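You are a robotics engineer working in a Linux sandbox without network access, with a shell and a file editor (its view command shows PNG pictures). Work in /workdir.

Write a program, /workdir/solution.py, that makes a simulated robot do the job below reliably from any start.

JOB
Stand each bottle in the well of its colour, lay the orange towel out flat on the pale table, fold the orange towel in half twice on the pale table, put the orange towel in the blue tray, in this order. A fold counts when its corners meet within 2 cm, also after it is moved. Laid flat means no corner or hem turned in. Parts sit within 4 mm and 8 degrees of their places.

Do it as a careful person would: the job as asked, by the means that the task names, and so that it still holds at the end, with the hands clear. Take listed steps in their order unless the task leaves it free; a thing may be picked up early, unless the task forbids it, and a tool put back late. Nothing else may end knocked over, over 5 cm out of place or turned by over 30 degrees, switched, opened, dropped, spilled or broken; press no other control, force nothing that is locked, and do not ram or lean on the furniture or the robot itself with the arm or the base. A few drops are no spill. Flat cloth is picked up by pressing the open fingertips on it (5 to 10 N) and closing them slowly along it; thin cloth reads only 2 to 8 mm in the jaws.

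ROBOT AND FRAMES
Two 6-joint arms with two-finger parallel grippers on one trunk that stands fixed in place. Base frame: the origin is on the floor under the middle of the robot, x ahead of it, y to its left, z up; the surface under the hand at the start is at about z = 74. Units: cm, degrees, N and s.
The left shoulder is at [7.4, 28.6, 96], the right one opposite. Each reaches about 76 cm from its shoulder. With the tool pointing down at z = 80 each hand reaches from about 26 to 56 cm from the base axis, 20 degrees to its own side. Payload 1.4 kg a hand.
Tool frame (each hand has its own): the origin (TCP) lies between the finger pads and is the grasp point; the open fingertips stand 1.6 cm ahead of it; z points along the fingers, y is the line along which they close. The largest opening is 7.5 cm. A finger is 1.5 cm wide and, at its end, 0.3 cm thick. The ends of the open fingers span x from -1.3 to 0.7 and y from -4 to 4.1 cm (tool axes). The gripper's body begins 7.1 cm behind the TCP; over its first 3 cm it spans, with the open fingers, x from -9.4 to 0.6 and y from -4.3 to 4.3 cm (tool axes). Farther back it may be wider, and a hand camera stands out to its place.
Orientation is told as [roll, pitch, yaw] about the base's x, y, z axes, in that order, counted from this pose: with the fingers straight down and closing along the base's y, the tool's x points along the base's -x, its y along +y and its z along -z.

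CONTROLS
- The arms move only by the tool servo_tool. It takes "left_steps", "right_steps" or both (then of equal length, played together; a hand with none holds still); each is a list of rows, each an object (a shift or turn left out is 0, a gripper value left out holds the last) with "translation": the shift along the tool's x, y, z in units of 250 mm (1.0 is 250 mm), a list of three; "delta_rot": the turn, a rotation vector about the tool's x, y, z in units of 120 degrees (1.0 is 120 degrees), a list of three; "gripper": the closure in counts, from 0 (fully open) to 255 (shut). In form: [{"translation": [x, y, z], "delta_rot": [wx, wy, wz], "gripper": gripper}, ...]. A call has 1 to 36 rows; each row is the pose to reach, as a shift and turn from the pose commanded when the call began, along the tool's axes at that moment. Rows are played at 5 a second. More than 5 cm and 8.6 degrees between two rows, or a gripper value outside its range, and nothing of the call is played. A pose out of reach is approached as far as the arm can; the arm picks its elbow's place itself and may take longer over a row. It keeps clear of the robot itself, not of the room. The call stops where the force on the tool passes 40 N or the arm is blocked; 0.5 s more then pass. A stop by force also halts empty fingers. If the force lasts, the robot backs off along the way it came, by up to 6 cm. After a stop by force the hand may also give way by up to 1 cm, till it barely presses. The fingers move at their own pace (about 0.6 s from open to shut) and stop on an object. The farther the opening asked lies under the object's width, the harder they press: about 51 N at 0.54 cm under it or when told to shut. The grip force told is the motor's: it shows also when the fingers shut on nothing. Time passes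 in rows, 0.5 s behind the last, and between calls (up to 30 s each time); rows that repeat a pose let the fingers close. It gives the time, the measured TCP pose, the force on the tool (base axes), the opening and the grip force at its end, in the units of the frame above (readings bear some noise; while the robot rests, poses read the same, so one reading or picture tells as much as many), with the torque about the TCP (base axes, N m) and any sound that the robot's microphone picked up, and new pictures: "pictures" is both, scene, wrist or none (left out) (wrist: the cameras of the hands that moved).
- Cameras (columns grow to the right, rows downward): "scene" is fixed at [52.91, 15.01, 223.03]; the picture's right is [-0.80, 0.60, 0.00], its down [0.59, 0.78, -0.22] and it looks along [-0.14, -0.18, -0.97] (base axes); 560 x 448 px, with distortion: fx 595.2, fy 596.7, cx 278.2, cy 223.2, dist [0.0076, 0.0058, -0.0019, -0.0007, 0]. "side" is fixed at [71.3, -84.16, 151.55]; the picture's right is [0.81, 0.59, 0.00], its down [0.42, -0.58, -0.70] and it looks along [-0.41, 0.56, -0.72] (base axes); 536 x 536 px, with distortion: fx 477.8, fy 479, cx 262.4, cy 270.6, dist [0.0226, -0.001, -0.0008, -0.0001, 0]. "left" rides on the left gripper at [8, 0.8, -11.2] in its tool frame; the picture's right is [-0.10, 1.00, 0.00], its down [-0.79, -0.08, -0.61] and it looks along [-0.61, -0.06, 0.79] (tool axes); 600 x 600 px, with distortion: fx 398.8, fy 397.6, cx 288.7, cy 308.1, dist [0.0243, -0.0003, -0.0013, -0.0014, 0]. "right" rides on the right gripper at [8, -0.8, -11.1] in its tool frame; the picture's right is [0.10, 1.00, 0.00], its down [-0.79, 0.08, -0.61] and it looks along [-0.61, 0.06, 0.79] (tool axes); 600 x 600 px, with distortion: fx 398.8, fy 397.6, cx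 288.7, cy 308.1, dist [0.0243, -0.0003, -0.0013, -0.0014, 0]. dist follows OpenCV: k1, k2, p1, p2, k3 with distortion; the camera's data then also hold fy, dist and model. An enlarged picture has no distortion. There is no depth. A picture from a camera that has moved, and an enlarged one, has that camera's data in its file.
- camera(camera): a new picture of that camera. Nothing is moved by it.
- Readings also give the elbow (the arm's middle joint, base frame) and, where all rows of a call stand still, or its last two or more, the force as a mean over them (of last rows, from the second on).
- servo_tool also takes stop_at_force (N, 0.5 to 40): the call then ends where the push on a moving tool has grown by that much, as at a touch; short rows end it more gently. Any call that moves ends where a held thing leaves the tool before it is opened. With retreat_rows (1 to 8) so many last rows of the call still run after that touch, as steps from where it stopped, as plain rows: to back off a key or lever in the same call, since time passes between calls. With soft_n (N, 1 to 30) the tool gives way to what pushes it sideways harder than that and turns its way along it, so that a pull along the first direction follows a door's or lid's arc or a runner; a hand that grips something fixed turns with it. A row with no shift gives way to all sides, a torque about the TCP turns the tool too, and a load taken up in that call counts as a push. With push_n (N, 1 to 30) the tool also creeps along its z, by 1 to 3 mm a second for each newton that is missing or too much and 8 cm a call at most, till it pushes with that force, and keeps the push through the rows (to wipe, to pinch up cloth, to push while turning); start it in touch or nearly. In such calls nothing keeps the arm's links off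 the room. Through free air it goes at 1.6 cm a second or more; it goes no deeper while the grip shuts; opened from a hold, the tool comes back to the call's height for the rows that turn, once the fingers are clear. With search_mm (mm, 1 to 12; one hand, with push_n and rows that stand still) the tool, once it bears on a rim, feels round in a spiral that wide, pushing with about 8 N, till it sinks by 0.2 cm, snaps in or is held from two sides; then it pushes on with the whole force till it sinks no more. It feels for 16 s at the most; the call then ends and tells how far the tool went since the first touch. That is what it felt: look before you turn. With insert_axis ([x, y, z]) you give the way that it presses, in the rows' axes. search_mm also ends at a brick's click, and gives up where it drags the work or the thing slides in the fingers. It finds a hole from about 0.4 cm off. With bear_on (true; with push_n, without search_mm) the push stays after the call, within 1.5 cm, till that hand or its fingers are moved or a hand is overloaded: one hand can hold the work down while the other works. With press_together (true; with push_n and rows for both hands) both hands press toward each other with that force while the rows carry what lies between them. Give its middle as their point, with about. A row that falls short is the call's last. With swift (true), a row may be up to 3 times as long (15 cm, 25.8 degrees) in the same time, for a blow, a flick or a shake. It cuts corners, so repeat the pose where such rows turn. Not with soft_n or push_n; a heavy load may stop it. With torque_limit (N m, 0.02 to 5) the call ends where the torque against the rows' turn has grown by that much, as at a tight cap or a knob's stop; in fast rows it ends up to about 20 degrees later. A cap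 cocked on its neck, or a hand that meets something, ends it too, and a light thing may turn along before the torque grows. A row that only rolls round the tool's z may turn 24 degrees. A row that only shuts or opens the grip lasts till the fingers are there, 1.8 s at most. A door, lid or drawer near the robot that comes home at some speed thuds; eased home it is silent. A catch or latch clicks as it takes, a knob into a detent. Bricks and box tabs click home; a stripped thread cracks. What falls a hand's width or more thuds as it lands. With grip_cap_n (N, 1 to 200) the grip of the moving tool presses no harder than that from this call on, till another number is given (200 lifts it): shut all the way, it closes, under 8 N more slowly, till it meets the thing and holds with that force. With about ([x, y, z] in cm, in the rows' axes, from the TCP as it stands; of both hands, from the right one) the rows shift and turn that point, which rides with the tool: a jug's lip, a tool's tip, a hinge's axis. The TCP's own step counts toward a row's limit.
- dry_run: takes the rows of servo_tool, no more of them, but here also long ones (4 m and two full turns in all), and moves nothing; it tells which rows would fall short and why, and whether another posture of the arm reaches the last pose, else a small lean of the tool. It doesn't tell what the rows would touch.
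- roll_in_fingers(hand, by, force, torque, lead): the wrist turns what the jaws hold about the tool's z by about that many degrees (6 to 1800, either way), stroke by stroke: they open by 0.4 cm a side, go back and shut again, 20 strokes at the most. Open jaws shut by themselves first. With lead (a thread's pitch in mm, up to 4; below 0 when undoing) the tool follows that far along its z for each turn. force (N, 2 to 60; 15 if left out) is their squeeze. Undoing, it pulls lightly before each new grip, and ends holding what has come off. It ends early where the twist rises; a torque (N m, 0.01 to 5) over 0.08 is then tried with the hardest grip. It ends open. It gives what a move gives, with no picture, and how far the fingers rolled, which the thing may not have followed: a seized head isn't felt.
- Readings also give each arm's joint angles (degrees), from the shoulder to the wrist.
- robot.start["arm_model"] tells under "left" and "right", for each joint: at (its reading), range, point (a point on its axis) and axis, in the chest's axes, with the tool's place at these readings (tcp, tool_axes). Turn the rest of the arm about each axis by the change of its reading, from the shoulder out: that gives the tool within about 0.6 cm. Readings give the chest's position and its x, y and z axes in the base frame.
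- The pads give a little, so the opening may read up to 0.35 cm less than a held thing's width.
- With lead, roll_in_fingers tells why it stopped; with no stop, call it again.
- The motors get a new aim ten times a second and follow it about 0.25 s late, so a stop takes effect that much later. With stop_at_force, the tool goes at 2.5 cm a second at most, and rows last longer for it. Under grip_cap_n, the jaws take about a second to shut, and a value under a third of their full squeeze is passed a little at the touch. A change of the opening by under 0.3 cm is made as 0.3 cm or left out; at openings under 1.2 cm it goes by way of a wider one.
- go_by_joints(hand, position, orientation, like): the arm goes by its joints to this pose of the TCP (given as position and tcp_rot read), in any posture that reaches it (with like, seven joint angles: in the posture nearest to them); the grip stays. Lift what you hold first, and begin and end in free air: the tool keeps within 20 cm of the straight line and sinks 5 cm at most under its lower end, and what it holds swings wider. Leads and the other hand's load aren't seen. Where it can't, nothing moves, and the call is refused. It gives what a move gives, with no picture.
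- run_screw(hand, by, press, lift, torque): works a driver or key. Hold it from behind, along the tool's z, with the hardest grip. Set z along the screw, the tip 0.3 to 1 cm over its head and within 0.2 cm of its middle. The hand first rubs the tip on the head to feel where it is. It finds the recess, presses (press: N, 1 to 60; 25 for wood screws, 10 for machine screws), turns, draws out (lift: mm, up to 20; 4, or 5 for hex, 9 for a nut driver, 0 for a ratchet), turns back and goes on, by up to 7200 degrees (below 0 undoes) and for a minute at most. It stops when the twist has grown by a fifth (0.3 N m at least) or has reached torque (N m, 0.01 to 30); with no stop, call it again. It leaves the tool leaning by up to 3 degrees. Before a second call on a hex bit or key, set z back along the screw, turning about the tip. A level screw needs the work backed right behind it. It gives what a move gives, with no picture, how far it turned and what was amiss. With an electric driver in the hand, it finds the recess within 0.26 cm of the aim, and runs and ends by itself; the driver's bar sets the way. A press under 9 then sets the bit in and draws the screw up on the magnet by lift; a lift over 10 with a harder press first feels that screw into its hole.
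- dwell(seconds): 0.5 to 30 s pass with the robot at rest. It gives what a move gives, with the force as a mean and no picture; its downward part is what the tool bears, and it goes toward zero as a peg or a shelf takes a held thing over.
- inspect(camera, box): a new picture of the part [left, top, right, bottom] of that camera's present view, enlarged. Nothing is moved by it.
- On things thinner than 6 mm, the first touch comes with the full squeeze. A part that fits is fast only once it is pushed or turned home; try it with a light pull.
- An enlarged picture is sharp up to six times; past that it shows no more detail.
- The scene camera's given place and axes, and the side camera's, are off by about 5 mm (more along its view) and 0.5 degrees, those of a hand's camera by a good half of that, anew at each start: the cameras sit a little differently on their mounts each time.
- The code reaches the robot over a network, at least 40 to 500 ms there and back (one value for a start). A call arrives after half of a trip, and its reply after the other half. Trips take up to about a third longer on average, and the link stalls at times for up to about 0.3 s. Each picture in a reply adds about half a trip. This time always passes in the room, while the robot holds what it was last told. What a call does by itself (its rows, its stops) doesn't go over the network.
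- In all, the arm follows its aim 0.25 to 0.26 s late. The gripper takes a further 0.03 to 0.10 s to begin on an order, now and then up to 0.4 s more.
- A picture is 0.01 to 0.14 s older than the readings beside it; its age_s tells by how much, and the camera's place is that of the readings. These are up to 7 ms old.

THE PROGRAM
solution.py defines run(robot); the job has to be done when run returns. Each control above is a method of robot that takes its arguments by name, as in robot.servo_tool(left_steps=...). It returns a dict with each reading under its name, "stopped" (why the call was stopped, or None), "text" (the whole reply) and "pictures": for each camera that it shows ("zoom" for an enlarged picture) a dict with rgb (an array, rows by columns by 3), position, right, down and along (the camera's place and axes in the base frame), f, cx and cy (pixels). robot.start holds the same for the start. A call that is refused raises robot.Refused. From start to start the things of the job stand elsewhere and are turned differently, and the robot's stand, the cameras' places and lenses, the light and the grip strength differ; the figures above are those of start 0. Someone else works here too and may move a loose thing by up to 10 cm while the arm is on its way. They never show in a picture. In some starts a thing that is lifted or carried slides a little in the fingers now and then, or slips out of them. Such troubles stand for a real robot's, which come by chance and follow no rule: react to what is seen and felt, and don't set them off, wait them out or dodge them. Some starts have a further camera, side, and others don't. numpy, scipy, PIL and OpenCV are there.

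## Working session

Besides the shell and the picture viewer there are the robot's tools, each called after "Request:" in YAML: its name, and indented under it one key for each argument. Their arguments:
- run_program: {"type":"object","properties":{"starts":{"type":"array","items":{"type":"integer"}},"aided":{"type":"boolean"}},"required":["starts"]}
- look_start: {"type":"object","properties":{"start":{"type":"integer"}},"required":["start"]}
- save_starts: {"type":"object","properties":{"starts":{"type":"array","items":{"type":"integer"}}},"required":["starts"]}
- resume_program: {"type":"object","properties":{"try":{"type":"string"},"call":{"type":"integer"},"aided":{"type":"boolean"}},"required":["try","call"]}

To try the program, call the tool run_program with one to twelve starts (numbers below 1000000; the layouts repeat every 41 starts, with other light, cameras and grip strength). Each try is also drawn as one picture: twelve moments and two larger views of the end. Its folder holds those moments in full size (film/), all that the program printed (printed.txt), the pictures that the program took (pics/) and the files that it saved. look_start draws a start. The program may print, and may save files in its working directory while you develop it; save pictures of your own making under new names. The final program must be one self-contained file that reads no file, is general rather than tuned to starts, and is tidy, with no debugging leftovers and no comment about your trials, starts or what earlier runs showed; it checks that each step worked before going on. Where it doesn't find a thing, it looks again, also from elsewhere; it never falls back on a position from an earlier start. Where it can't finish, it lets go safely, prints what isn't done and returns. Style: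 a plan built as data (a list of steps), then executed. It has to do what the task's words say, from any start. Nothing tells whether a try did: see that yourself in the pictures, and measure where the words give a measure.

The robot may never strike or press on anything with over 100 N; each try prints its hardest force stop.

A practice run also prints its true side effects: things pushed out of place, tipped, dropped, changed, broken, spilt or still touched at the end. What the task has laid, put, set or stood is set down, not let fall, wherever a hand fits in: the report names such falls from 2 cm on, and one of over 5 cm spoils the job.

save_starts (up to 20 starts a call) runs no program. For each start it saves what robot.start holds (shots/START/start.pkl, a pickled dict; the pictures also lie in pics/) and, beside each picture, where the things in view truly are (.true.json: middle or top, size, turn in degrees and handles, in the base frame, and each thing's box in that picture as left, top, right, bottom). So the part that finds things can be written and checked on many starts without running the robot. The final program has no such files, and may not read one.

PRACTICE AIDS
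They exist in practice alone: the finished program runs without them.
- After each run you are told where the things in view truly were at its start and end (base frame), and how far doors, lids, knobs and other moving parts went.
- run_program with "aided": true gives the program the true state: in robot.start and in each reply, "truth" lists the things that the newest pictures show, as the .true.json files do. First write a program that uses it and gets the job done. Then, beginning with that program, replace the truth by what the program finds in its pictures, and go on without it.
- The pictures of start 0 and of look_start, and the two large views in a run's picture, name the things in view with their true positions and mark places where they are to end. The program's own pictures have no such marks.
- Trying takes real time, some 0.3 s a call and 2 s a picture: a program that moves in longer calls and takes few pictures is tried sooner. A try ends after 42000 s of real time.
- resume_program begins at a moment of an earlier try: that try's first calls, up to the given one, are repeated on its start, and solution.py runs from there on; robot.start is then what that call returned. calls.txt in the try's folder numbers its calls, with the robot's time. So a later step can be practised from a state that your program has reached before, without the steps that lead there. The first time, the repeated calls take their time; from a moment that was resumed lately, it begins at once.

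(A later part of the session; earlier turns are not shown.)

```bash
cd /workdir; ls; wc -l src/*.py; cat src/p9_job.py
```

```text
dev
pics
runs
shots
solution.py
src
src_bak050
src_bak055
src_bak056
src_bak058
src_bak059
src_bak060
src_bak061
src_bak062
src_bak063
src_bak066
src_bak068
src_bak069
src_bak070
src_bak071
src_bak072
src_bak074
src_bak076
start0
viz
     1 src/all.py
    79 src/dbg.py
    22 src/e1.py
    22 src/e2.py
    26 src/e3.py
    74 src/lib0.py
   105 src/old_p6.py
   516 src/p1_base.py
   195 src/p2_reach.py
   150 src/p3_calibrate.py
   311 src/p4_see.py
   344 src/p5_bottles.py
   157 src/p6_towel_see.py
   204 src/p7_cloth.py
   675 src/p8_towel.py
    90 src/p9_job.py
    23 src/pat.py
    13 src/res.py
    57 src/t1.py
    14 src/t10.py
    11 src/t11.py
    23 src/t12.py
    29 src/t13.py
     5 src/t14.py
     9 src/t15.py
    19 src/t16.py
     7 src/t17.py
     5 src/t18.py
     5 src/t19.py
    27 src/t2.py
    30 src/t20.py
    26 src/t21.py
    42 src/t22.py
    40 src/t23.py
    38 src/t24.py
    21 src/t25.py
    19 src/t26.py
    19 src/t27.py
    22 src/t28.py
     5 src/t29.py
    40 src/t3.py
    15 src/t30.py
    42 src/t4.py
    40 src/t5.py
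    35 src/t6.py
    37 src/t7.py
    19 src/t8.py
    15 src/t9.py
     2 src/tb.py
    29 src/tcommon.py
    18 src/te.py
    30 src/tfold.py
    51 src/tl.py
     6 src/tp.py
     2 src/tt.py
     2 src/tv.py
     2 src/tw.py
     7 src/var.py
  3872 total
# ---------------------------------------------------------------- the job

# act makes one attempt and looks at its outcome, and done judges that outcome. After a mishap,
# recover puts down what the hands hold and looks afresh. needs is the step whose outcome this one
# builds on, and after are steps that go before it but that it can do without.
Step = namedtuple("Step", "name act done recover attempts needs after", defaults=[None, ()])


def recover_bottles(rig, room):
    if not holds_bottle(rig, room):
        room.held = None
        rig.set_jaws(HANDS, 3.9, grip_cap_n=200)
    survey_bench(rig, room)
    if room.held:
        park_bottle(rig, room)


def recover_towel(rig, room):
    """Lay down whatever cloth the hands still hold, and look at it afresh."""
    tips = {hand: rig.arms[hand].tip for hand in holding(rig)}
    top = max((tip[2] for tip in tips.values()), default=TABLE_Z)
    tips = {hand: tip for hand, tip in tips.items() if tip[2] > top - 12}
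    with contextlib.suppress(Trouble):
        for hand in set(HANDS) - set(tips):
            rig.set_jaws([hand], 5.0, rest=2)
            raise_hands(rig, room.obstacles(), [hand])
            if top > TABLE_Z + 24:
                make_way(rig, hand, room.obstacles())
        if tips:
            way = placed(plan_lane(room.obstacles())[1], [30, 0, 0]) - np.mean(list(tips.values()), 0)
            way *= top > TABLE_Z + 24
            carry(rig, [({hand: Pose(at_height(tip + along * way, tip[2] + down * (TABLE_Z + 3.5 - tip[2])),
                                     rig.arms[hand].aim.R) for hand, tip in tips.items()}, 40)
                        for along, down in ((0.7, 0.3), (1, 1))], room.obstacles(but=["tray"]), speed=12)
    rig.set_jaws(HANDS, 5.0)
    survey_towel(rig, room)


def build_plan():
    """The steps of the job, in their order."""
    ready = Step("calibrate the arms and the cameras", calibrate, lambda room: room.calibrated,
                 lambda rig, room: raise_hands(rig, []), 3)
    bench = Step("find the bottles' holder", survey_bench, lambda room: room.holder,
                 recover_bottles, 3, ready)
    bottles = Step("stand each bottle in its well", seat_next_bottle, all_seated,
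                   recover_bottles, 30, bench)
    found = Step("find the towel and the tray", survey_towel, lambda room: room.towel and room.tray,
                 recover_towel, 3, bench)
    roomy = Step("make room for the towel", make_room,
                 lambda room: room.in_tray() > 0.4 or spare_room(room) > 3.6, recover_towel, 3)
    flat = Step("lay the towel out flat", flatten_towel, lies_flat, recover_towel, 30,
                found, [bottles, roomy])
    halved = Step("fold the towel in half", halve_towel, is_halved, recover_towel, 16,
                  flat, [bottles])
    turned = Step("turn the halved towel", turn_towel, is_turned, recover_towel, 10, halved)
    quartered = Step("fold the towel in half again", quarter_towel, is_quartered, recover_towel, 10, turned)
    stowed = Step("put the towel in the tray", put_in_tray, is_stowed, recover_towel, 8,
                  quartered, [bottles])
    tidy = Step("put the tray back", lambda rig, room: push_tray(rig, room, -room.tray_shift),
                lambda room: abs(room.tray_shift) < 2, recover_towel, 3)
    neat = Step("have the corners meet within 2 cm", None, lambda room: room.gap <= FOLD_TOLERANCE, None, 0)
    return [ready, bench, bottles, found, flat, halved, turned, quartered, stowed, tidy, neat]


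def carry_out(rig, room, step):
    """Attempt a step until it is done, making good the steps that go before it if need be."""
    while not step.done(room):
        if room.tries[step.name] >= step.attempts or step.needs and not carry_out(rig, room, step.needs):
            return False
        for earlier in step.after:
            carry_out(rig, room, earlier)
        room.tries[step.name] += 1
        dbg("STEP", step.name, room.tries[step.name]); dbg_cap(60 if "flat" in step.name else 200)  #dbg
        for action in (step.act, step.recover, step.recover, step.recover):
            try:
                action(rig, room)
                break
            except (Trouble, ValueError, cv2.error) as trouble:
                print(f"{step.name}: {trouble}")
                dbg("TROUBLE", trouble, "" if isinstance(trouble, Trouble) else traceback.format_exc())  #dbg
    return True


def run(robot):
    rig, room, undone = Rig(robot), Room(), []
    for step in build_plan():
        if step.needs in undone or not carry_out(rig, room, step):
            undone.append(step)
    print("Not done: " + "; ".join(step.name for step in undone) if undone else "The job is done.")
```

```bash
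cd /workdir; sed -n 1,420p src/p8_towel.py
```

```text
# ---------------------------------------------------------------- laying the towel flat

WORK_AREA = Grid((17, -62), (70, 16), 4)
HIGH_REACH = 73.8


def survey_tray(rig, room):
    for _ in range(3):
        view = rig.look(TABLE.corners())
        with contextlib.suppress(Trouble):
            room.tray = find_tray(view, behind_arms(rig, view.table_points()))
            break
    return view


def survey_towel(rig, room):
    """With the arms out of the way, find the tray and the towel's outline, and check the bottles."""
    raise_hands(rig, room.obstacles())
    clear_view(rig, np.vstack([*WORK_AREA.points(), placed(room.holder.pose, WELLS + 5 * UP)]),
               room.obstacles())
    view, hidden = survey_tray(rig, room), partial(behind_arms, rig)
    rough = find_towel(view, hidden).points[::8]
    view = rig.look(np.vstack([rough + way for way in circle(3, count=8)]))
    room.towel = find_towel(view, hidden, room.layers * LAYER)
    room.top = find_top(view, room.towel, room.layers * LAYER)
    if room.under is not None:
        measure_fold(room)
    dbg_towel(room)  #dbg
    if not all(shows_seated(view, room, colour) for colour in filter(room.seated, COLOURS)):
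        dbg("RESURVEY")  #dbg
        room.bottles = {}
        survey_bench(rig, room)


def plan_lane(obstacles):
    """The room beside the flat towel where it fits best, and the frame of its near edge there."""
    x, y, facing = combinations((23, 25, 27), np.arange(-24, 3, 0.5), range(-16, 17, 4))
    x += abs(facing) / 5
    hems = at_height(combinations(np.linspace(-3, 48, 35), TOWEL_WIDTH * np.r_[-0.5, 0.5]).T, 0)
    points = at_height(np.c_[x, y], BOARD_Z)[:, None] + hems @ turn_by(-facing[:, None] * UP)
    gap = np.min([box_distance(box, at_height(points, box.pose.p[2])).min(1) for box in obstacles], 0)
    best = np.argmin(np.maximum(6 - gap, 0) ** 2 + 99 * (gap < -0.4) + ((x - 23) / 2) ** 2
                     + ((y + 5) / 8) ** 2 + (facing / 8) ** 2)
    return gap[best], frame([x[best], y[best], TABLE_Z], facing[best])


def push_tray(rig, room, by):
    """Push the tray's outer wall: from within to move it aside, and from without to bring it back."""
    before, obstacles = room.tray.p, room.obstacles(but=["tray"])
    wall = -TRAY_SIZE[1] / 2 + 0.2 + 0.9 * np.sign(by)
    tips = placed(room.tray, [[0, wall + 2 * np.sign(by), 2], [0, wall - by, 2]])
    yaw, lean = combinations(bearing(room.tray.R[:, 1]) - np.r_[0, 180], range(-24, 25, 8))[..., None]
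    ways = tip_pose(tips, attitude(yaw + [0, 0], lean))
    cost = (lean[:, 0] / 10) ** 2 + awkwardness(rig, "right", ways, obstacles, 7.0).max(1)
    cost += awkwardness(rig, "right", aloft(chosen(ways, np.s_[:, 0])), obstacles, 7.0)
    dbg("push tray", by, cost.min(), yaw[cost.argmin()], lean[cost.argmin()])  #dbg
    if np.isinf(cost.min()):
        raise Trouble("the tray's wall is out of reach")
    start, end = (chosen(ways, (cost.argmin(), k)) for k in (0, 1))
    hover(rig, {"right": start}, room.obstacles(), 7.0)
    rig.go("right", start, stop_at_force=12)
    room.tray_shift += by
    rig.move({"right": [end, shifted(end, unit(start.p - end.p))]}, speed=5)
    rig.move({"right": [shifted(rig.arms["right"].aim, 4 * UP)]})
    survey_towel(rig, room)
    dbg("tray moved", (before - room.tray.p) @ room.tray.R)  #dbg
    room.tray_shift += np.clip((before - room.tray.p) @ room.tray.R[:, 1] / by - 1, -1, 0.3) * by


def spare_room(room, by=0.0):
    """The room beside the flat towel if the tray is moved aside by so much."""
    tray = slab(shifted(room.tray, -by * room.tray.R[:, 1]), TRAY_SIZE, 0.5)
    return plan_lane(room.obstacles(but=["tray"]) + [tray])[0]


def make_room(rig, room):
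    """Move the tray aside as far as the towel needs, over bare table only."""
    need = next((by for by in (3, 4.5, 6, 7.5, 9) if spare_room(room, by) > 4.3), 10)
    beyond = TRAY_SIZE[1] / 2 + np.arange(3.0, need + 2)
    rows = placed(room.tray, at_height(combinations(-beyond, range(-17, 18))[::-1].T, 0))
    clear_view(rig, rows, room.obstacles())
    view = rig.look(rows)
    taken = (sample(wooden(view), view.pixel(rows)) < 0.5) & view.shows(rows, 2) & ~behind_arms(rig, rows)
    blocked = beyond[taken.reshape(len(beyond), -1).mean(1) > 0.15] - TRAY_SIZE[1] / 2
    dbg("make room", need, taken.reshape(len(beyond), -1).mean(1))  #dbg
    by = np.min(blocked - 1.5, initial=need)
    if by < 1:
        raise Trouble("there is no bare table beside the tray")
    push_tray(rig, room, by)


def confirm_towel(rig, room, hand, point):
    """Make sure, by the camera of a hovering hand, that the towel still lies as it did at this point."""
    view, loop = rig.hand_view(hand), room.towel.points
    inward = unit(np.cross(UP, np.roll(loop, -8, 0) - np.roll(loop, 8, 0)))
    near = norm((loop - point)[:, :2]) < 9
    bare = wooden(view) & (tint(view)[..., 0] < 0.24)
    cloth = coloured(view, "orange") & (view.rgb[..., 0] > 110)
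    for depth, wrong in ((2.5, bare), (-2.5, cloth)):
        probes = np.array([at_height(loop + depth * inward, z)[near] for z in (TABLE_Z, point[2])])
        seen = view.shows(probes).all(0)
        dbg("confirm", hand, depth, seen.sum(), np.sum(sample(wrong, view.pixel(probes)).min(0) > 0.5))  #dbg
        if np.sum(sample(wrong, view.pixel(probes)).min(0) > 0.5) > 0.3 * seen.sum() + 3:
            raise Trouble("the towel is not where it was")


def take_corners(rig, room, corners, pinches, then, freedom):
    """Pinch up two corners of the towel; gives the hands' poses, and the points that they pinned."""
    cost, poses = plan_pinches(rig, pinches, room.obstacles(), freedom, then, play=3.3 * freedom)
    dbg("take corners", cost, {h: (yaw_of(p.R).round(), p.R[:, 2]) for h, p in poses.items()})  #dbg
    if np.isinf(cost):
        raise Trouble("the towel's corners are out of reach")
    hover(rig, poses, room.obstacles(), pinches["left"].opening)
    for hand, corner in zip(HANDS, corners):
        confirm_towel(rig, room, hand, at_height(corner, pinches[hand].anchor[2] + 0.8))
    pinned = pinch_cloth(rig, pinches, poses)
    dbg_hold(rig)  #dbg
    return poses, pinned


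def corner_pairs(outline):
    """Pairs of a left and a right corner, the likeliest ends of a near, short edge first."""
    pairs = []
    for left, right in itertools.permutations(find_corners(outline), 2):
        line, apart = edge_between(left.point, right.point), norm(left.point - right.point)
        facing = abs(bearing(line.R[:, 0]))
        if facing < 100 and 9 < apart < 36:
            cloth = local(line, outline.points)[:, 0]
            doubt = (np.sqrt(min(left.flaw, 16)) + np.sqrt(min(right.flaw, 16))
                     + max(facing - 30, 0) / 10 + line.p[0] / 4 + min(-cloth.min(), cloth.max()) / 3
                     + abs(apart - TOWEL_WIDTH) / (4 if apart < TOWEL_WIDTH else 2))
            pairs.append((doubt, left, right))
    return [pair[1:] for pair in sorted(pairs, key=lambda pair: pair[0])]


def open_edge(outline):
    """The left and right end of a short edge that lies open toward the robot, if there is one."""
    if area_within(outline.points) < 0.5 * TOWEL_LENGTH * TOWEL_WIDTH:
        return None
    for left, right in corner_pairs(outline):
        facing = bearing(left.point - right.point) - 90
        if (abs(norm(left.point - right.point) - TOWEL_WIDTH + 0.8) < 1.8 and abs(facing) < 45
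                and all(corner.flaw < 6 and abs(wrapped(bearing(corner.inward) - facing + 45 * side)) < 20
                        for corner, side in ((left, 1), (right, -1)))):
            return left.point, right.point
    return None


def tip_pinches(room, tip):
    """Pinches at a tip of the towel, and beside it in case it lies against something.

    With both fingertips on a folded towel, a pinch takes the top layer alone and so undoes the folds.
    """
    outline, depth, jaws = (room.top, 7.0, (5.4, 3.0)) if room.layers > 1 else (room.towel, 4.3, (6.2, 8.0))
    depth, height = depth + 0.5 * (room.misses % 3), 0.8 + room.layers * LAYER
    for steps in (0, 10, -10, 20, -20):
        loop = np.roll(outline.points, -norm(outline.points - tip).argmin() - steps, 0)
        inward = unit(np.cross(UP, loop[10] - loop[-10]))
        yield Pinch(loop[0] + depth * inward + height * UP, bearing(inward), *jaws)


def take_tip(rig, room, lane, hands, tips):
    """Pinch up the first of these tips that is in reach; gives the hand and its yaw to the cloth."""
    for tip, hand in itertools.product(tips, hands):
        later = Pose(placed(lane, [15, 12 * HANDS[hand], 10]), lane.R @ turn("z", -18 * HANDS[hand]))
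        for pinch in tip_pinches(room, tip):
            then = {hand: joined(later, inverted(frame(pinch.anchor, pinch.inward)))}
            # Only one way round leaves the wrist the turn that it needs to hang the towel up.
            cost, poses = plan_pinches(rig, {hand: pinch}, room.obstacles(), 12, then, [90 * HANDS[hand]])
            dbg("tip", hand, pinch.anchor, round(pinch.inward), cost)  #dbg
            if np.isfinite(cost):
                hover(rig, poses, room.obstacles(), pinch.opening)
                room.misses += 1
                pinch_cloth(rig, {hand: pinch}, poses)
                room.tries["unfolding"] += room.layers > 1
                room.misses, room.layers, room.laid, room.gap = 0, 1, None, np.inf
                return hand, yaw_to_cloth(pinch, poses[hand])
    raise Trouble("no tip of the towel is in reach")


def tips_near(outline, spot, spread):
    """The outline's tips, those first that are likeliest the corner which is looked for at a spot."""
    return [corner.point for corner in sorted(find_corners(outline), key=lambda corner: (
        norm(corner.point - spot) / spread + np.sqrt(min(corner.flaw, 25))))]


# The yaw of a hand to cloth that it caught from below, and that so leaves it on its camera's side.
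CAUGHT = 180
HANG_HEIGHT = 67.0
# The places (back, down) from which a hand comes to catch the hanging towel's end.
CATCHING = [(9, 2.5), (6, 2.5), (3, 2.5), (-0.3, 2.5), (-0.3, 0)]


def hang(rig, room, lane, hand, yaw):
    """Let the towel hang from one hand alone, high over the lane."""
    other = opposite(hand)
    if rig.arms[other].opening < 3:
        rig.set_jaws([other], FULL_OPENING, rest=2)
    raise_hands(rig, room.obstacles(), [other])
    make_way(rig, other, room.obstacles() + [hanging_room(rig, hand)])
    over = partial(station, {hand: yaw}, Pose(lane.p * [1, 0.55, 1], lane.R), 15)
    halfway = (rig.arms[hand].tip[2] - TABLE_Z + HANG_HEIGHT) / 2
    carry(rig, [over(halfway, 0, -110, 60, 45), over(HANG_HEIGHT, 0, -180, 40, 90)], room.obstacles(), speed=18)


def hanging_room(rig, hand):
    return Box(frame(rig.arms[hand].tip - 28 * UP, 0), 16 * UP, 9.0)


def level_poses(rig, hand, point, obstacles, places, lean, roll, dislike):
    """Nearly level poses that face a point from these places (back, down).

    dislike gives the cost of the bearing that they face.
    """
    yaw, more, twist = combinations(range(-140, 141, 10), (-20, -13, -6, 0, 6), (-30, -15, 0, 15, 30))
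    R = attitude(yaw, lean + more) @ turn_by(np.outer(roll + twist, UP))
    poses = [Pose(point - back * heading(yaw) - down * UP, R) for back, down in places]
    motion = norm(inverse(hand, poses[0]) - inverse(hand, rig.arms[hand].aim))
    obstacles, other = obstacles + [PLATE_BERTH, ball(shoulder(hand), 8.5)], rig.arms[opposite(hand)].aim
    cost = dislike(yaw) + (more / 12) ** 2 + (twist / 25) ** 2 + (motion / 150) ** 2 + np.max(
        [awkwardness(rig, hand, pose, obstacles, FULL_OPENING, other) for pose in poses], axis=0)
    k = cost.argmin(); dbg("level pose", hand, point, yaw[k], lean + more[k], roll + twist[k], cost[k])  #dbg
    if np.isinf(cost.min()):
        raise Trouble("the hanging towel's end is out of reach")
    return [chosen(pose, cost.argmin()) for pose in poses]


def find_lowest(rig, room, hand):
    """The lowest point of the hanging towel, as a hand's camera sees it from two sides at its level."""
    top, obstacles = rig.arms[opposite(hand)].tip, room.obstacles()
    lowest, sights, barred = top - 49 * UP, [], []

    def tried_already(yaw):
        return sum((np.maximum(45 - abs(wrapped(yaw - bearing(way))), 0) / 12) ** 2
                   for way in barred + [ray for _, ray in sights[-1:]])

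    for _ in range(6):
        pose, = level_poses(rig, hand, lowest, obstacles, [(15, -4)], 72, 0, tried_already)
        try:
            approach(rig, {hand: pose}, obstacles + [hanging_room(rig, opposite(hand))],
                     opening=FULL_OPENING, rest=1)
        except Trouble:
            dbg("BARRED", sys.exc_info()[1])  #dbg
            barred.append(pose.R[:, 2])
            continue
        sight = sight_lowest(rig.hand_view(hand))
        if not sight:
            lowest = top + 0.75 * (lowest - top)
        elif abs(sight[1][2]) > 0.22:
            lowest = lowest + 0.7 * (crossing([sight], lowest)[0] - lowest)
        else:
            sights = sights[-1:] + [sight]
            lowest, miss = crossing(sights, lowest)
            dbg("lowest", lowest - top, miss, sight[1]); dbg("     ", *_true_towel())  #dbg
            if sights[0][1] @ sight[1] < 0.95 and miss < 1.3 and norm((lowest - top)[:2]) < 16:
                return lowest
        lowest = top + np.clip(lowest - top, [-10, -10, -55], [10, 10, -22])
    raise Trouble("the hanging towel's end cannot be made out")


def catch_lowest(rig, room, hand):
    """Take the lowest point of the hanging towel, which is always a corner.

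    The hand comes from its own side, so that the towel does not wind round its arm later, and
    with its camera up, so that its slanting fingers reach no cloth higher up.
    """
    top, obstacles = rig.arms[opposite(hand)].tip, room.obstacles()
    for attempt in range(3):
        goal = find_lowest(rig, room, hand) + (1.9 + 0.7 * attempt) * UP
        start, *way = level_poses(rig, hand, goal, obstacles, CATCHING, 80, 180,
                                  lambda yaw: heading(yaw) @ (goal - top) / 4 + 3 * (HANDS[hand] * yaw > -45))
        approach(rig, {hand: start}, obstacles + [hanging_room(rig, opposite(hand))])
        rig.go(hand, *way, speed=14)
        if PICS: rig.hand_view(hand)  #dbg
        rig.set_jaws([hand], 0.0)
        for _ in range(3):
            rig.call("dwell", seconds=0.8)
            if rig.arms[hand].opening < 1:
                break
        if PICS: rig.hand_view(hand); dbg("caught", hand_span(rig), rig.arms[hand].opening, *_true_towel())  #dbg
        if hand in holding(rig):
            return
        rig.go(hand, start, opening=FULL_OPENING)
    raise Trouble(f"the {hand} hand missed the hanging towel's end")


def tip_over(rig, room, lane, yaws, high):
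    """Turn the towel that hangs from the high hand end over end, with the other hand at its foot."""
    length = 0.92 * hand_span(rig)
    span = max(0.54 * length, 19)
    top, drop = HANG_HEIGHT - 5, np.sqrt(max(length ** 2 - span ** 2, 0))
    first, last = (station(yaws, shifted(lane, HANDS[hand] * (6 - span / 2) * lane.R[:, 1]), 15,
                           paired(hand, top, top - drop), span, paired(hand, -140, -60), 60,
                           paired(hand, 70, 30)) for hand in (high, opposite(high)))
    level = station(yaws, lane, 13, top - drop / 2, max(length, span), -90, 60, 30)
    if PICS: carry(rig, [first, level], room.obstacles(), speed=18); dbg_side(rig, 32)  #dbg
    if PICS: return carry(rig, [last], room.obstacles(), speed=18)  #dbg
    carry(rig, [first, level, last], room.obstacles(), speed=18)


# Speed, rest and places (ahead, height) that lay a hanging towel away from the robot. Its free end
# has to touch down slowly and at a flat angle, or the hem gets tucked under.
LAYING_AWAY = [(12, 4, [(1.5, 45.5)]), (6, 0, [(3, 44.5), (18, 37.5)]), (15, 0, [(26, 28), (33, 17), (37, 5)])]


def take_next_tip(rig, room, lane, hands, spot):
    """Let the first of these hands go, and pinch up the tip of the towel that lies near a spot."""
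    let_go(rig, {hands[0]: lane.R[:, 0]}, room.obstacles())
    clear_view(rig, spot + circle(12), room.obstacles(), hands)
    room.towel = find_towel(rig.look_around(spot, 26), partial(behind_arms, rig))
    dbg_side(rig)  #dbg
    tips = [tip for tip in tips_near(room.towel, spot, 2.5) if norm(tip - spot) < 15]
    return take_tip(rig, room, lane, hands, tips[:2])


def trail_corner(rig, room, lane, hand):
    """Trail a caught corner out and pinch it from the table, so that the towel hangs open from it."""
    hang(rig, room, lane, hand, CAUGHT)
    carry(rig, [station({hand: CAUGHT}, lane, ahead, height, 12, -150, 60, lean) for ahead, height, lean
                in ((9, 42, 45), (8, 19, 40), (19, 12, 35), (30, 3, 25))], room.obstacles(), speed=17)
    spot = at_height(rig.arms[hand].tip, TABLE_Z) + 2 * lane.R[:, 0]
    return take_next_tip(rig, room, lane, [hand, opposite(hand)], spot)


def exchange_corner(rig, room, lane, yaws, hand):
    """Lay a hand's end of the diagonal away, and take the corner beside the other end; gives its yaw."""
    pair = partial(paired, hand)
    for speed, rest, places in LAYING_AWAY:
        carry(rig, [station(yaws, lane, pair(ahead, 9), pair(height + 1, 9), 24, pair(-130, -50), 60, pair(45, 0))
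                    for ahead, height in places], room.obstacles(), speed=speed, rest=rest)
    return take_next_tip(rig, room, lane, [hand], placed(lane, [8, 12 * HANDS[hand], 0]))[1]


def stretch(rig, room, lane, yaws):
    """Lift the towel and draw it taut between the hands; gives the span for that."""
    over, slack = partial(station, yaws, lane, 12), max(0.85 * hand_span(rig), 17)
    carry(rig, [over(24, slack, -SPLAY, 60), over(42, slack, -10, 60)], room.obstacles())
    carry(rig, [over(42, 52, -35, 60)], room.obstacles(), stop_at_force=7)
    dbg("span", slack, hand_span(rig) - 0.7)  #dbg
    dbg_side(rig, 32)  #dbg
    return hand_span(rig) - 0.7


def take_short_edge(rig, room, lane):
    """Go from corner to corner of the crumpled towel, up to a short edge; gives the yaws and span.

    The hand that came second leads the next time, since its side of the towel hangs out best.
    """
    spot = placed(lane, [5, 12 * HANDS[room.lead], 0])
    tips = tips_near(room.towel, spot, 9) + list(room.towel.points[::30])
    if room.layers > 1:
        tips = tips_near(room.top, placed(hem_frame(room.towel), [11, 11, 0]), 9) + list(room.top.points[::30])
    high, yaw = take_tip(rig, room, lane, [room.lead, opposite(room.lead)], tips)
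    for _ in range(5):
        low = room.lead = opposite(high)
        dbg_cap()  #dbg
        yaws = {high: yaw, low: CAUGHT}
        hang(rig, room, lane, high, yaw)
        catch_lowest(rig, room, low)
        diagonal = hand_span(rig) > 43.5
        tip_over(rig, room, lane, yaws, high)
        if diagonal:
            yaws[low] = exchange_corner(rig, room, lane, yaws, low)
            span = stretch(rig, room, lane, yaws)
            if 20.5 < span < 31.5:
                return yaws, span
        else:
            high, yaw = trail_corner(rig, room, lane, low)
    raise Trouble("no short edge of the towel came to hand")


def shake_out(rig, room, lane, yaws, span):
    """Lay the hanging towel away from the robot, so that its free end lies open."""
    for speed, rest, places in LAYING_AWAY:
        carry(rig, [station(yaws, lane, *place, span, 0, 60) for place in places], room.obstacles(),
              speed=speed, rest=rest)
    let_go(rig, dict.fromkeys(yaws, -lane.R[:, 0]), room.obstacles())


def hand_span(rig):
    return norm(rig.arms["left"].tip - rig.arms["right"].tip)


def lift_edge(rig, room, lane, corners):
    """Lift the towel by the corners of its near edge; gives the hands' yaws, and their span when taut."""
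    line, pinches, then = edge_between(*corners), {}, {}
    for (hand, side), corner in zip(HANDS.items(), corners):
        anchor = corner + line.R @ [3.5, -2.7 * side, LAYER]
        pinches[hand] = Pinch(anchor, bearing(line.R[:, 0]) - side * SPLAY, 5.8, 1.5)
        end = Pose(placed(lane, local(line, anchor) + 3 * UP), lane.R)
        then[hand] = joined(end, inverted(Pose(anchor, line.R)))
    poses, _ = take_corners(rig, room, corners, pinches, then, 6)
    yaws = {hand: yaw_to_cloth(pinches[hand], poses[hand]) for hand in HANDS}
    span = TOWEL_WIDTH + 0.8 - norm(corners[0] - corners[1]) + hand_span(rig)
    carry(rig, [station(yaws, line, 4, 9, span, -SPLAY, 30), station(yaws, line, 8, 28, span, -SPLAY / 2, 45)],
          room.obstacles(), speed=16)
    return yaws, span


def draw_out(rig, room, lane, yaws, span):
    """Set the hanging towel's free end down far away, and draw the rest back to the robot."""
    over, obstacles = partial(station, yaws, lane), room.obstacles()
    reach = next(ahead for ahead in np.arange(52, 0, -0.5) if all(
        norm((placed(lane, [ahead, side * span / 2, 0]) - shoulder(hand))[:2]) < HIGH_REACH
        for hand, side in HANDS.items()))
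    carry(rig, [over(26, 47, span, 0, 60), over(reach, 45.5, span, 0, 60)], obstacles, speed=16, rest=4)
    carry(rig, [over(reach - back, height, span, 0, 60) for back, height in ((0, 43.3), (3, 41.3), (7, 38.5))],
          obstacles, speed=6)
    carry(rig, [over(reach - 19, 27, span, -10, 45), over(max(reach - 30, 14), 16, span, -20, 30),
                over(9.3, 7, span, -SPLAY, 20), over(3.4, 1.6, span, -SPLAY, 15)],
          obstacles + [PLATE_BERTH._replace(rounding=3.8)], speed=11)
    dbg_hold(rig)  #dbg
    let_go(rig, {hand: -lane.R @ heading(-side * SPLAY) for hand, side in HANDS.items()},
           obstacles, (0.7, 1.8))


def flatten_towel(rig, room):
    """Hanging free opens one end of the towel, so it is laid out one way and then the other."""
    lane, edge = plan_lane(room.obstacles())[1], room.layers == 1 and open_edge(room.towel)
    room.tries["edge"] += 1
```

```bash
cd /workdir; sed -n 420,680p src/p8_towel.py
```

```text
    room.tries["edge"] += 1
    if edge and room.tries["edge"] == 2:
        slide_towel(rig, room, edge_between(*edge), 0, [6],
                    [((5, aside), (5, -aside)) for aside in (11, 9)])
        survey_towel(rig, room)
        return
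    if edge and room.tries["edge"] < 5:
        yaws, span = lift_edge(rig, room, lane, edge)
        lay_out = draw_out if room.laid is shake_out else shake_out
    else:
        yaws, span = take_short_edge(rig, room, lane)
        lay_out = shake_out
    room.laid, room.tries["edge"] = lay_out, 0
    lay_out(rig, room, lane, yaws, span)
    dbg("LAID", lay_out.__name__)  #dbg
    survey_towel(rig, room)


def lies_flat(room):
    sharp = [corner for corner in find_corners(room.towel) if corner.flaw < 8]
    return (len(sharp) == 4 and has_size(room, WHOLE_WIDTH, WHOLE_LENGTH, 1.5)
            and area_within(room.top.points) > 0.98 * area_within(room.towel.points))


# ---------------------------------------------------------------- folding and putting away

WHOLE_LENGTH, WHOLE_WIDTH = (43.5, 46.2), (27.8, 31.6)
HALF_LENGTH, HALF_WIDTH = (20.0, 23.8), (11.5, 16.9)
FOLD_TOLERANCE, ROUND_CREASE = 2.0, 2.5

# A fold lifts so many layers, with pinches (depth, opening, tilt) that are set in from the sides.
# The hands rise to the places (ahead, height) of lift, then follow arc to where the far edge is,
# and end short of it and to its left. They leave the edge between them slack by so much.
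Fold = namedtuple("Fold", "layers pinch insets lift arc short aside slack")
# The second fold leaves the inner layers too long by the way round its crease. The first one is laid
# aside by half of that, so that both pairs of corners share it.
FIRST_FOLD = Fold(1, (4.2, 6.2, 3.0), (-2.7, 2.7), [(0, 9), (-3.5, 20)],
                  [(-18, 16), (-9, 13.5), (-3, 6.5)], (0.15, 0.55), 1.15, 0.6)
SECOND_FOLD = Fold(2, (4.6, 6.7, 6.5), (-2.4, 2.0), [(2, 6), (6, 8.5)],
                   [(-10, 10.5), (-5, 8.5), (-2, 4.5)], (0.05, -0.2), 0.3, -0.3)
SHARES = np.linspace(0, 1, 7)
TUNE = dict(depth=5.6, aside=-3.0, splay=0, opening=7.4, tilt=15, first=12, dabs=())


def plan_slide(rig, obstacles, frames, twist, spots):
    """The cost and the hands' ways for sliding the towel through frames by two spots on it."""
    yaw, lean, later = combinations(range(-180, 180, 15), *[range(-36, 37, 12)] * 2)[..., None]
    R = attitude(yaw + SHARES * twist, lean + SHARES * (later - lean))
    ways = {hand: tip_pose(frames.p + frames.R @ at_height(spot, 2 * LAYER), R)
            for hand, spot in zip(HANDS, spots)}
    return best_pair(ways, {
        hand: (np.hypot(lean, later)[:, 0] / 30) ** 2
        + awkwardness(rig, hand, way, obstacles, 6.0).max(1)
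        + awkwardness(rig, hand, aloft(chosen(way, np.s_[:, 0])), obstacles, 6.0)
        for hand, way in ways.items()})


def slide_towel(rig, room, now, facing, places, holds, inward=0.0):
    """Press open fingers on the towel, and slide it to one of these places by one of these holds.

    It turns in the middle of the lane, if need be only part of the way, and then goes inward
    by a share of the way to the robot's middle.
    """
    obstacles, plans = room.obstacles(), []
    lane = plan_lane(obstacles)[1]
    for part, ahead, spots in itertools.product((1, 0.5), places, holds):
        twist = part * wrapped(bearing(lane.R[:, 0]) + facing - bearing(now.R[:, 0]))
        path = (np.outer(np.minimum(2 * SHARES, 1), placed(lane, [ahead, 0, 0]) - now.p)
                + np.outer(SHARES ** 3, [0, min(-inward * lane.p[1], 3) * (part == 1), 0]))
        frames = Pose(now.p + path, turn("z", SHARES * twist) @ now.R)
        plans.append(plan_slide(rig, obstacles, frames, twist, spots))
        dbg("slide", spots, twist, plans[-1][0], {h: (yaw_of(w.R)[[0, -1]], w.R[[0, -1], 2, 0]) for h, w in plans[-1][1].items()})  #dbg
        if plans[-1][0] < 4:
            break
    cost, ways = min(plans, key=lambda plan: plan[0])
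    if np.isinf(cost):
        raise Trouble("the towel cannot be slid from where it lies")
    hover(rig, {hand: chosen(way, 0) for hand, way in ways.items()}, obstacles, 6.0)
    rig.travel({hand: [chosen(way, 0)] for hand, way in ways.items()}, speed=8, loaded=True)
    rig.travel({hand: [chosen(way, k) for k in (0, 0, 0, *range(len(way.p)))]
                for hand, way in ways.items()}, speed=5, push_n=2)
    rig.move({hand: [shifted(arm.aim, 2.5 * UP)] for hand, arm in rig.arms.items()})


def turn_towel(rig, room):
    """Slide the halved towel round, so that its hems lie to the right."""
    sheet = fit_sheet(room.towel)
    facing = bearing(sheet.pose.R[:, 0]) - 90 * (sheet.sides[0] < sheet.sides[1])
    slide_towel(rig, room, frame(sheet.pose.p, facing), -95, (17.8, 15.5),
                [((-7.5, 10.5), (7.5, -10.5)), ((-8, 6), (7.5, -11.5))], 0.22)
    survey_towel(rig, room)


def edge_pinches(fold, corners):
    """The pinches at the towel's near corners, and the motion that takes each to the fold's end."""
    near, (depth, opening, tilt), pinches, then = edge_between(*corners[:2]), fold.pinch, {}, {}
    for hand, corner, inset, pitch in zip(HANDS, corners, fold.insets, (20, 0)):
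        anchor = corner + near.R @ [depth, inset, fold.layers * LAYER]
        pinches[hand] = Pinch(anchor, bearing(near.R[:, 0]), opening, tilt)
        end = Pose(anchor + near.R @ [TOWEL_WIDTH - 2 * depth, 0, 2], near.R @ turn("y", -pitch))
        then[hand] = joined(end, inverted(Pose(anchor, near.R)))
    return pinches, then


def fold_over(rig, room, fold):
    """Lay the towel's near edge on its far one.

    The hands turn about the line between them only, or the edge would go slack and ruck up.
    """
    sheet, obstacles, height = fit_sheet(room.towel), room.obstacles(), fold.layers * LAYER
    near, width = edge_between(*sheet.corners[:2]), max(sheet.sides[0], sheet.sides[2] - 0.5)
    pinches, then = edge_pinches(fold, sheet.corners)
    poses, pinned = take_corners(rig, room, sheet.corners, pinches, then, 1.5)
    dbg("layers", [a.opening for a in rig.arms.values()], [(pinned[h] - c) @ near.R for h, c in zip(HANDS, sheet.corners)])  #dbg
    if min(arm.opening for arm in rig.arms.values()) < 0.42 * (fold.layers - 1):
        raise Trouble("a layer of the towel was left behind")
    held = edge_between(*(arm.tip for arm in rig.arms.values()))
    span = norm((pinned["left"] - pinned["right"])[:2]) - fold.slack

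    def arc(line, places):
        return [({hand: Pose(placed(line, [ahead, side * span / 2, rise]), line.R @ held.R.T @ poses[hand].R)
                  for hand, side in HANDS.items()}, 5) for ahead, rise in places]

    carry(rig, arc(held, fold.lift), obstacles, 0.03, speed=12)
    view = rig.look(placed(near, rectangle(30, 38) + [26, 0, 0]))
    far = find_far_edge(find_towel(view, partial(behind_arms, rig), height), near, sheet.sides[2] + 0.3)
    dbg("far edge", far.p, local(edge_between(*sheet.corners[[3, 2]]), far.p), bearing(far.R[:, 0]) - bearing(sheet.corners[3] - sheet.corners[2]) + 90)  #dbg
    dbg_side(rig, 18)  #dbg
    end = edge_between(*(
        placed(far, (pinned[hand] - corner) @ near.R * [-1, 1, 0] + [-short, side * width / 2 + fold.aside, 0])
        for (hand, side), corner, short in zip(HANDS.items(), sheet.corners, fold.short)))
    carry(rig, arc(end, fold.arc), obstacles, 0.03, speed=10)
    carry(rig, arc(end, [(0, 0.8 + 2 * height)]), obstacles, 0.03, speed=5)
    dbg_hold(rig, True)  #dbg
    room.layers, room.under = 2 * fold.layers, placed(far, np.outer([1, -1, 0], [0, sheet.sides[2] / 2 + 0.15, 0])[:2])
    let_go(rig, dict.fromkeys(HANDS, far.R[:, 0]), obstacles, (2.2, 3.3))
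    survey_towel(rig, room)


def measure_fold(room):
    """Tell from a fresh fold's top layer, and from the corners that it covered, how well they meet."""
    hems = hem_frame(room.towel)
    top, widest = corner_reach(room.top.points, hems), corner_reach(room.towel.points, hems, 2.6)
    under, room.under = np.minimum(corner_reach(room.under, hems), widest), None
    if room.layers == 2:
        left, right = room.overhang = (top - under)[:2] - [-0.2, 0.15]
        room.gap = norm(np.array([left, right, right + [0, ROUND_CREASE]])).max()
        dbg("MEASURED 1", left, right, room.gap)  #dbg
    else:
        (left, right), uppermost = room.overhang, top[0] - [0.4, 0.15]
        corners = np.array([under[0] - np.maximum(left, 0), under[0] + np.minimum(left, 0),
                            [uppermost[0] + right[0], widest[0, 1]], uppermost])
        room.gap = norm(corners[:, None] - corners).max()
        dbg("MEASURED 2", *(corners[1:] - corners[0]), room.gap)  #dbg


def corners_meet(room):
    """Whether the last fold measured well, and no layer has slid out since.

    Each time that the towel had to be unfolded again, a little more is let pass.
    """
    hems, limit = hem_frame(room.towel), FOLD_TOLERANCE + 0.1 * (room.tries["unfolding"] - 1)
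    bared = norm(corner_reach(room.towel.points, hems, 2.6) - corner_reach(room.top.points, hems))
    return np.all(np.r_[room.gap, bared] < limit + np.r_[0, 0.2, 0.2, 0.8])


def lies_in_reach(rig, room, fold):
    """Whether the towel lies well for a fold; with each attempt, less is asked."""
    pinches, then = edge_pinches(fold, fit_sheet(room.towel).corners)
    room.tries[fold.layers] += 1
    dbg("in reach", fold.layers, plan_pinches(rig, pinches, room.obstacles(), 1.5, then, play=5)[0])  #dbg
    return plan_pinches(rig, pinches, room.obstacles(), 1.5, then, play=5)[0] < 12 * room.tries[fold.layers]


def halve_towel(rig, room):
    """Fold the flat towel, or first nudge it away from the robot if the hands need the room."""
    if lies_in_reach(rig, room, FIRST_FOLD):
        fold_over(rig, room, FIRST_FOLD)
    else:
        slide_towel(rig, room, fit_sheet(room.towel).pose, 0, [23.0],
                    [((ahead, 10), (ahead, -10)) for ahead in (10, 7, 4)])
        survey_towel(rig, room)


def quarter_towel(rig, room):
    if lies_in_reach(rig, room, SECOND_FOLD):
        fold_over(rig, room, SECOND_FOLD)
    else:
        turn_towel(rig, room)


def has_size(room, across, ahead, ragged=2.4):
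    """Whether the towel is a neat rectangle whose sides are within these bounds."""
    sheet = fit_sheet(room.towel)
    least, most = np.transpose(2 * [across, ahead])
    return sheet.ragged < ragged and np.all((least < sheet.sides) & (sheet.sides < most))


def is_halved(room):
    return ((has_size(room, WHOLE_WIDTH, HALF_LENGTH) or has_size(room, HALF_LENGTH, WHOLE_WIDTH))
            and corners_meet(room))


def is_turned(room):
    return is_halved(room) and abs(bearing(hem_frame(room.towel).R[:, 0]) + 90) < 25


def is_quartered(room):
    return ((has_size(room, HALF_LENGTH, HALF_WIDTH) or has_size(room, HALF_WIDTH, HALF_LENGTH))
            and corners_meet(room))


def is_stowed(room):
    return room.in_tray() == 1 and is_quartered(room)


def put_in_tray(rig, room):
    """Lift the folded towel by all its hems, and lay it along the tray toward the robot."""
    hand, obstacles, corners = "right", room.obstacles(), fit_sheet(room.towel).corners
    hems = min((edge_between(corners[k - 1], corners[k]) for k in range(4)),
               key=lambda edge: edge.R[:, 0] @ hem_frame(room.towel).R[:, 0])
    depth, aside = TUNE["depth"], TUNE["aside"]
    pinch = Pinch(placed(hems, [depth, aside, 3.3 * LAYER]), bearing(hems.R[:, 0]) + TUNE["splay"], TUNE["opening"], TUNE["tilt"])
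    later = Pose(placed(room.tray, [-11, 0, 3]), room.tray.R)
    cost, poses = plan_pinches(rig, {hand: pinch}, obstacles, 2, {hand: joined(later, inverted(hems))})
    dbg("hems", cost, yaw_of(poses[hand].R), poses[hand].R[:, 2])  #dbg
    if np.isinf(cost):
        raise Trouble("the folded towel is out of reach")
    hover(rig, poses, obstacles, pinch.opening)
    confirm_towel(rig, room, hand, hems.p + 3 * UP)
    pinch_cloth(rig, {hand: pinch}, poses)
    dbg("layers", rig.arms[hand].opening, local(hems, rig.arms[hand].tip))  #dbg
    dbg_hold(rig, True)  #dbg

    def along(line, *places):
        return [({hand: Pose(placed(line, [ahead, aside, height]), line.R @ hems.R.T @ poses[hand].R)}, 15)
                for ahead, height in places]

    carry(rig, along(hems, (depth + 2, 11), (depth + 6, 18), (depth + 10, 25)), obstacles, speed=10)
    dbg_hold(rig, True)  #dbg
    for _ in range(3):
        tray, obstacles = room.tray, room.obstacles(but=["tray"]) + tray_walls(room.tray)
        carry(rig, along(tray, (TUNE["first"], 25)), obstacles, speed=12)
        survey_tray(rig, room)
        if norm(room.tray.p - tray.p) < 2:
            break
    dbg_side(rig, 18)  #dbg
    first, last = TUNE["first"], depth - 14
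    carry(rig, along(room.tray, (first, 19), (first - 4, 16)), obstacles, speed=5)
    dbg_side(rig, 18)  #dbg
    carry(rig, along(room.tray, (last + 8, 11), (last + 3.5, 5), (last + 2, 2.8), (last, 2.6)), obstacles, speed=6)
    dbg_hold(rig, True)  #dbg
    let_go(rig, {hand: -room.tray.R @ heading(TUNE["splay"])}, obstacles, TUNE["dabs"])
    survey_towel(rig, room)
```

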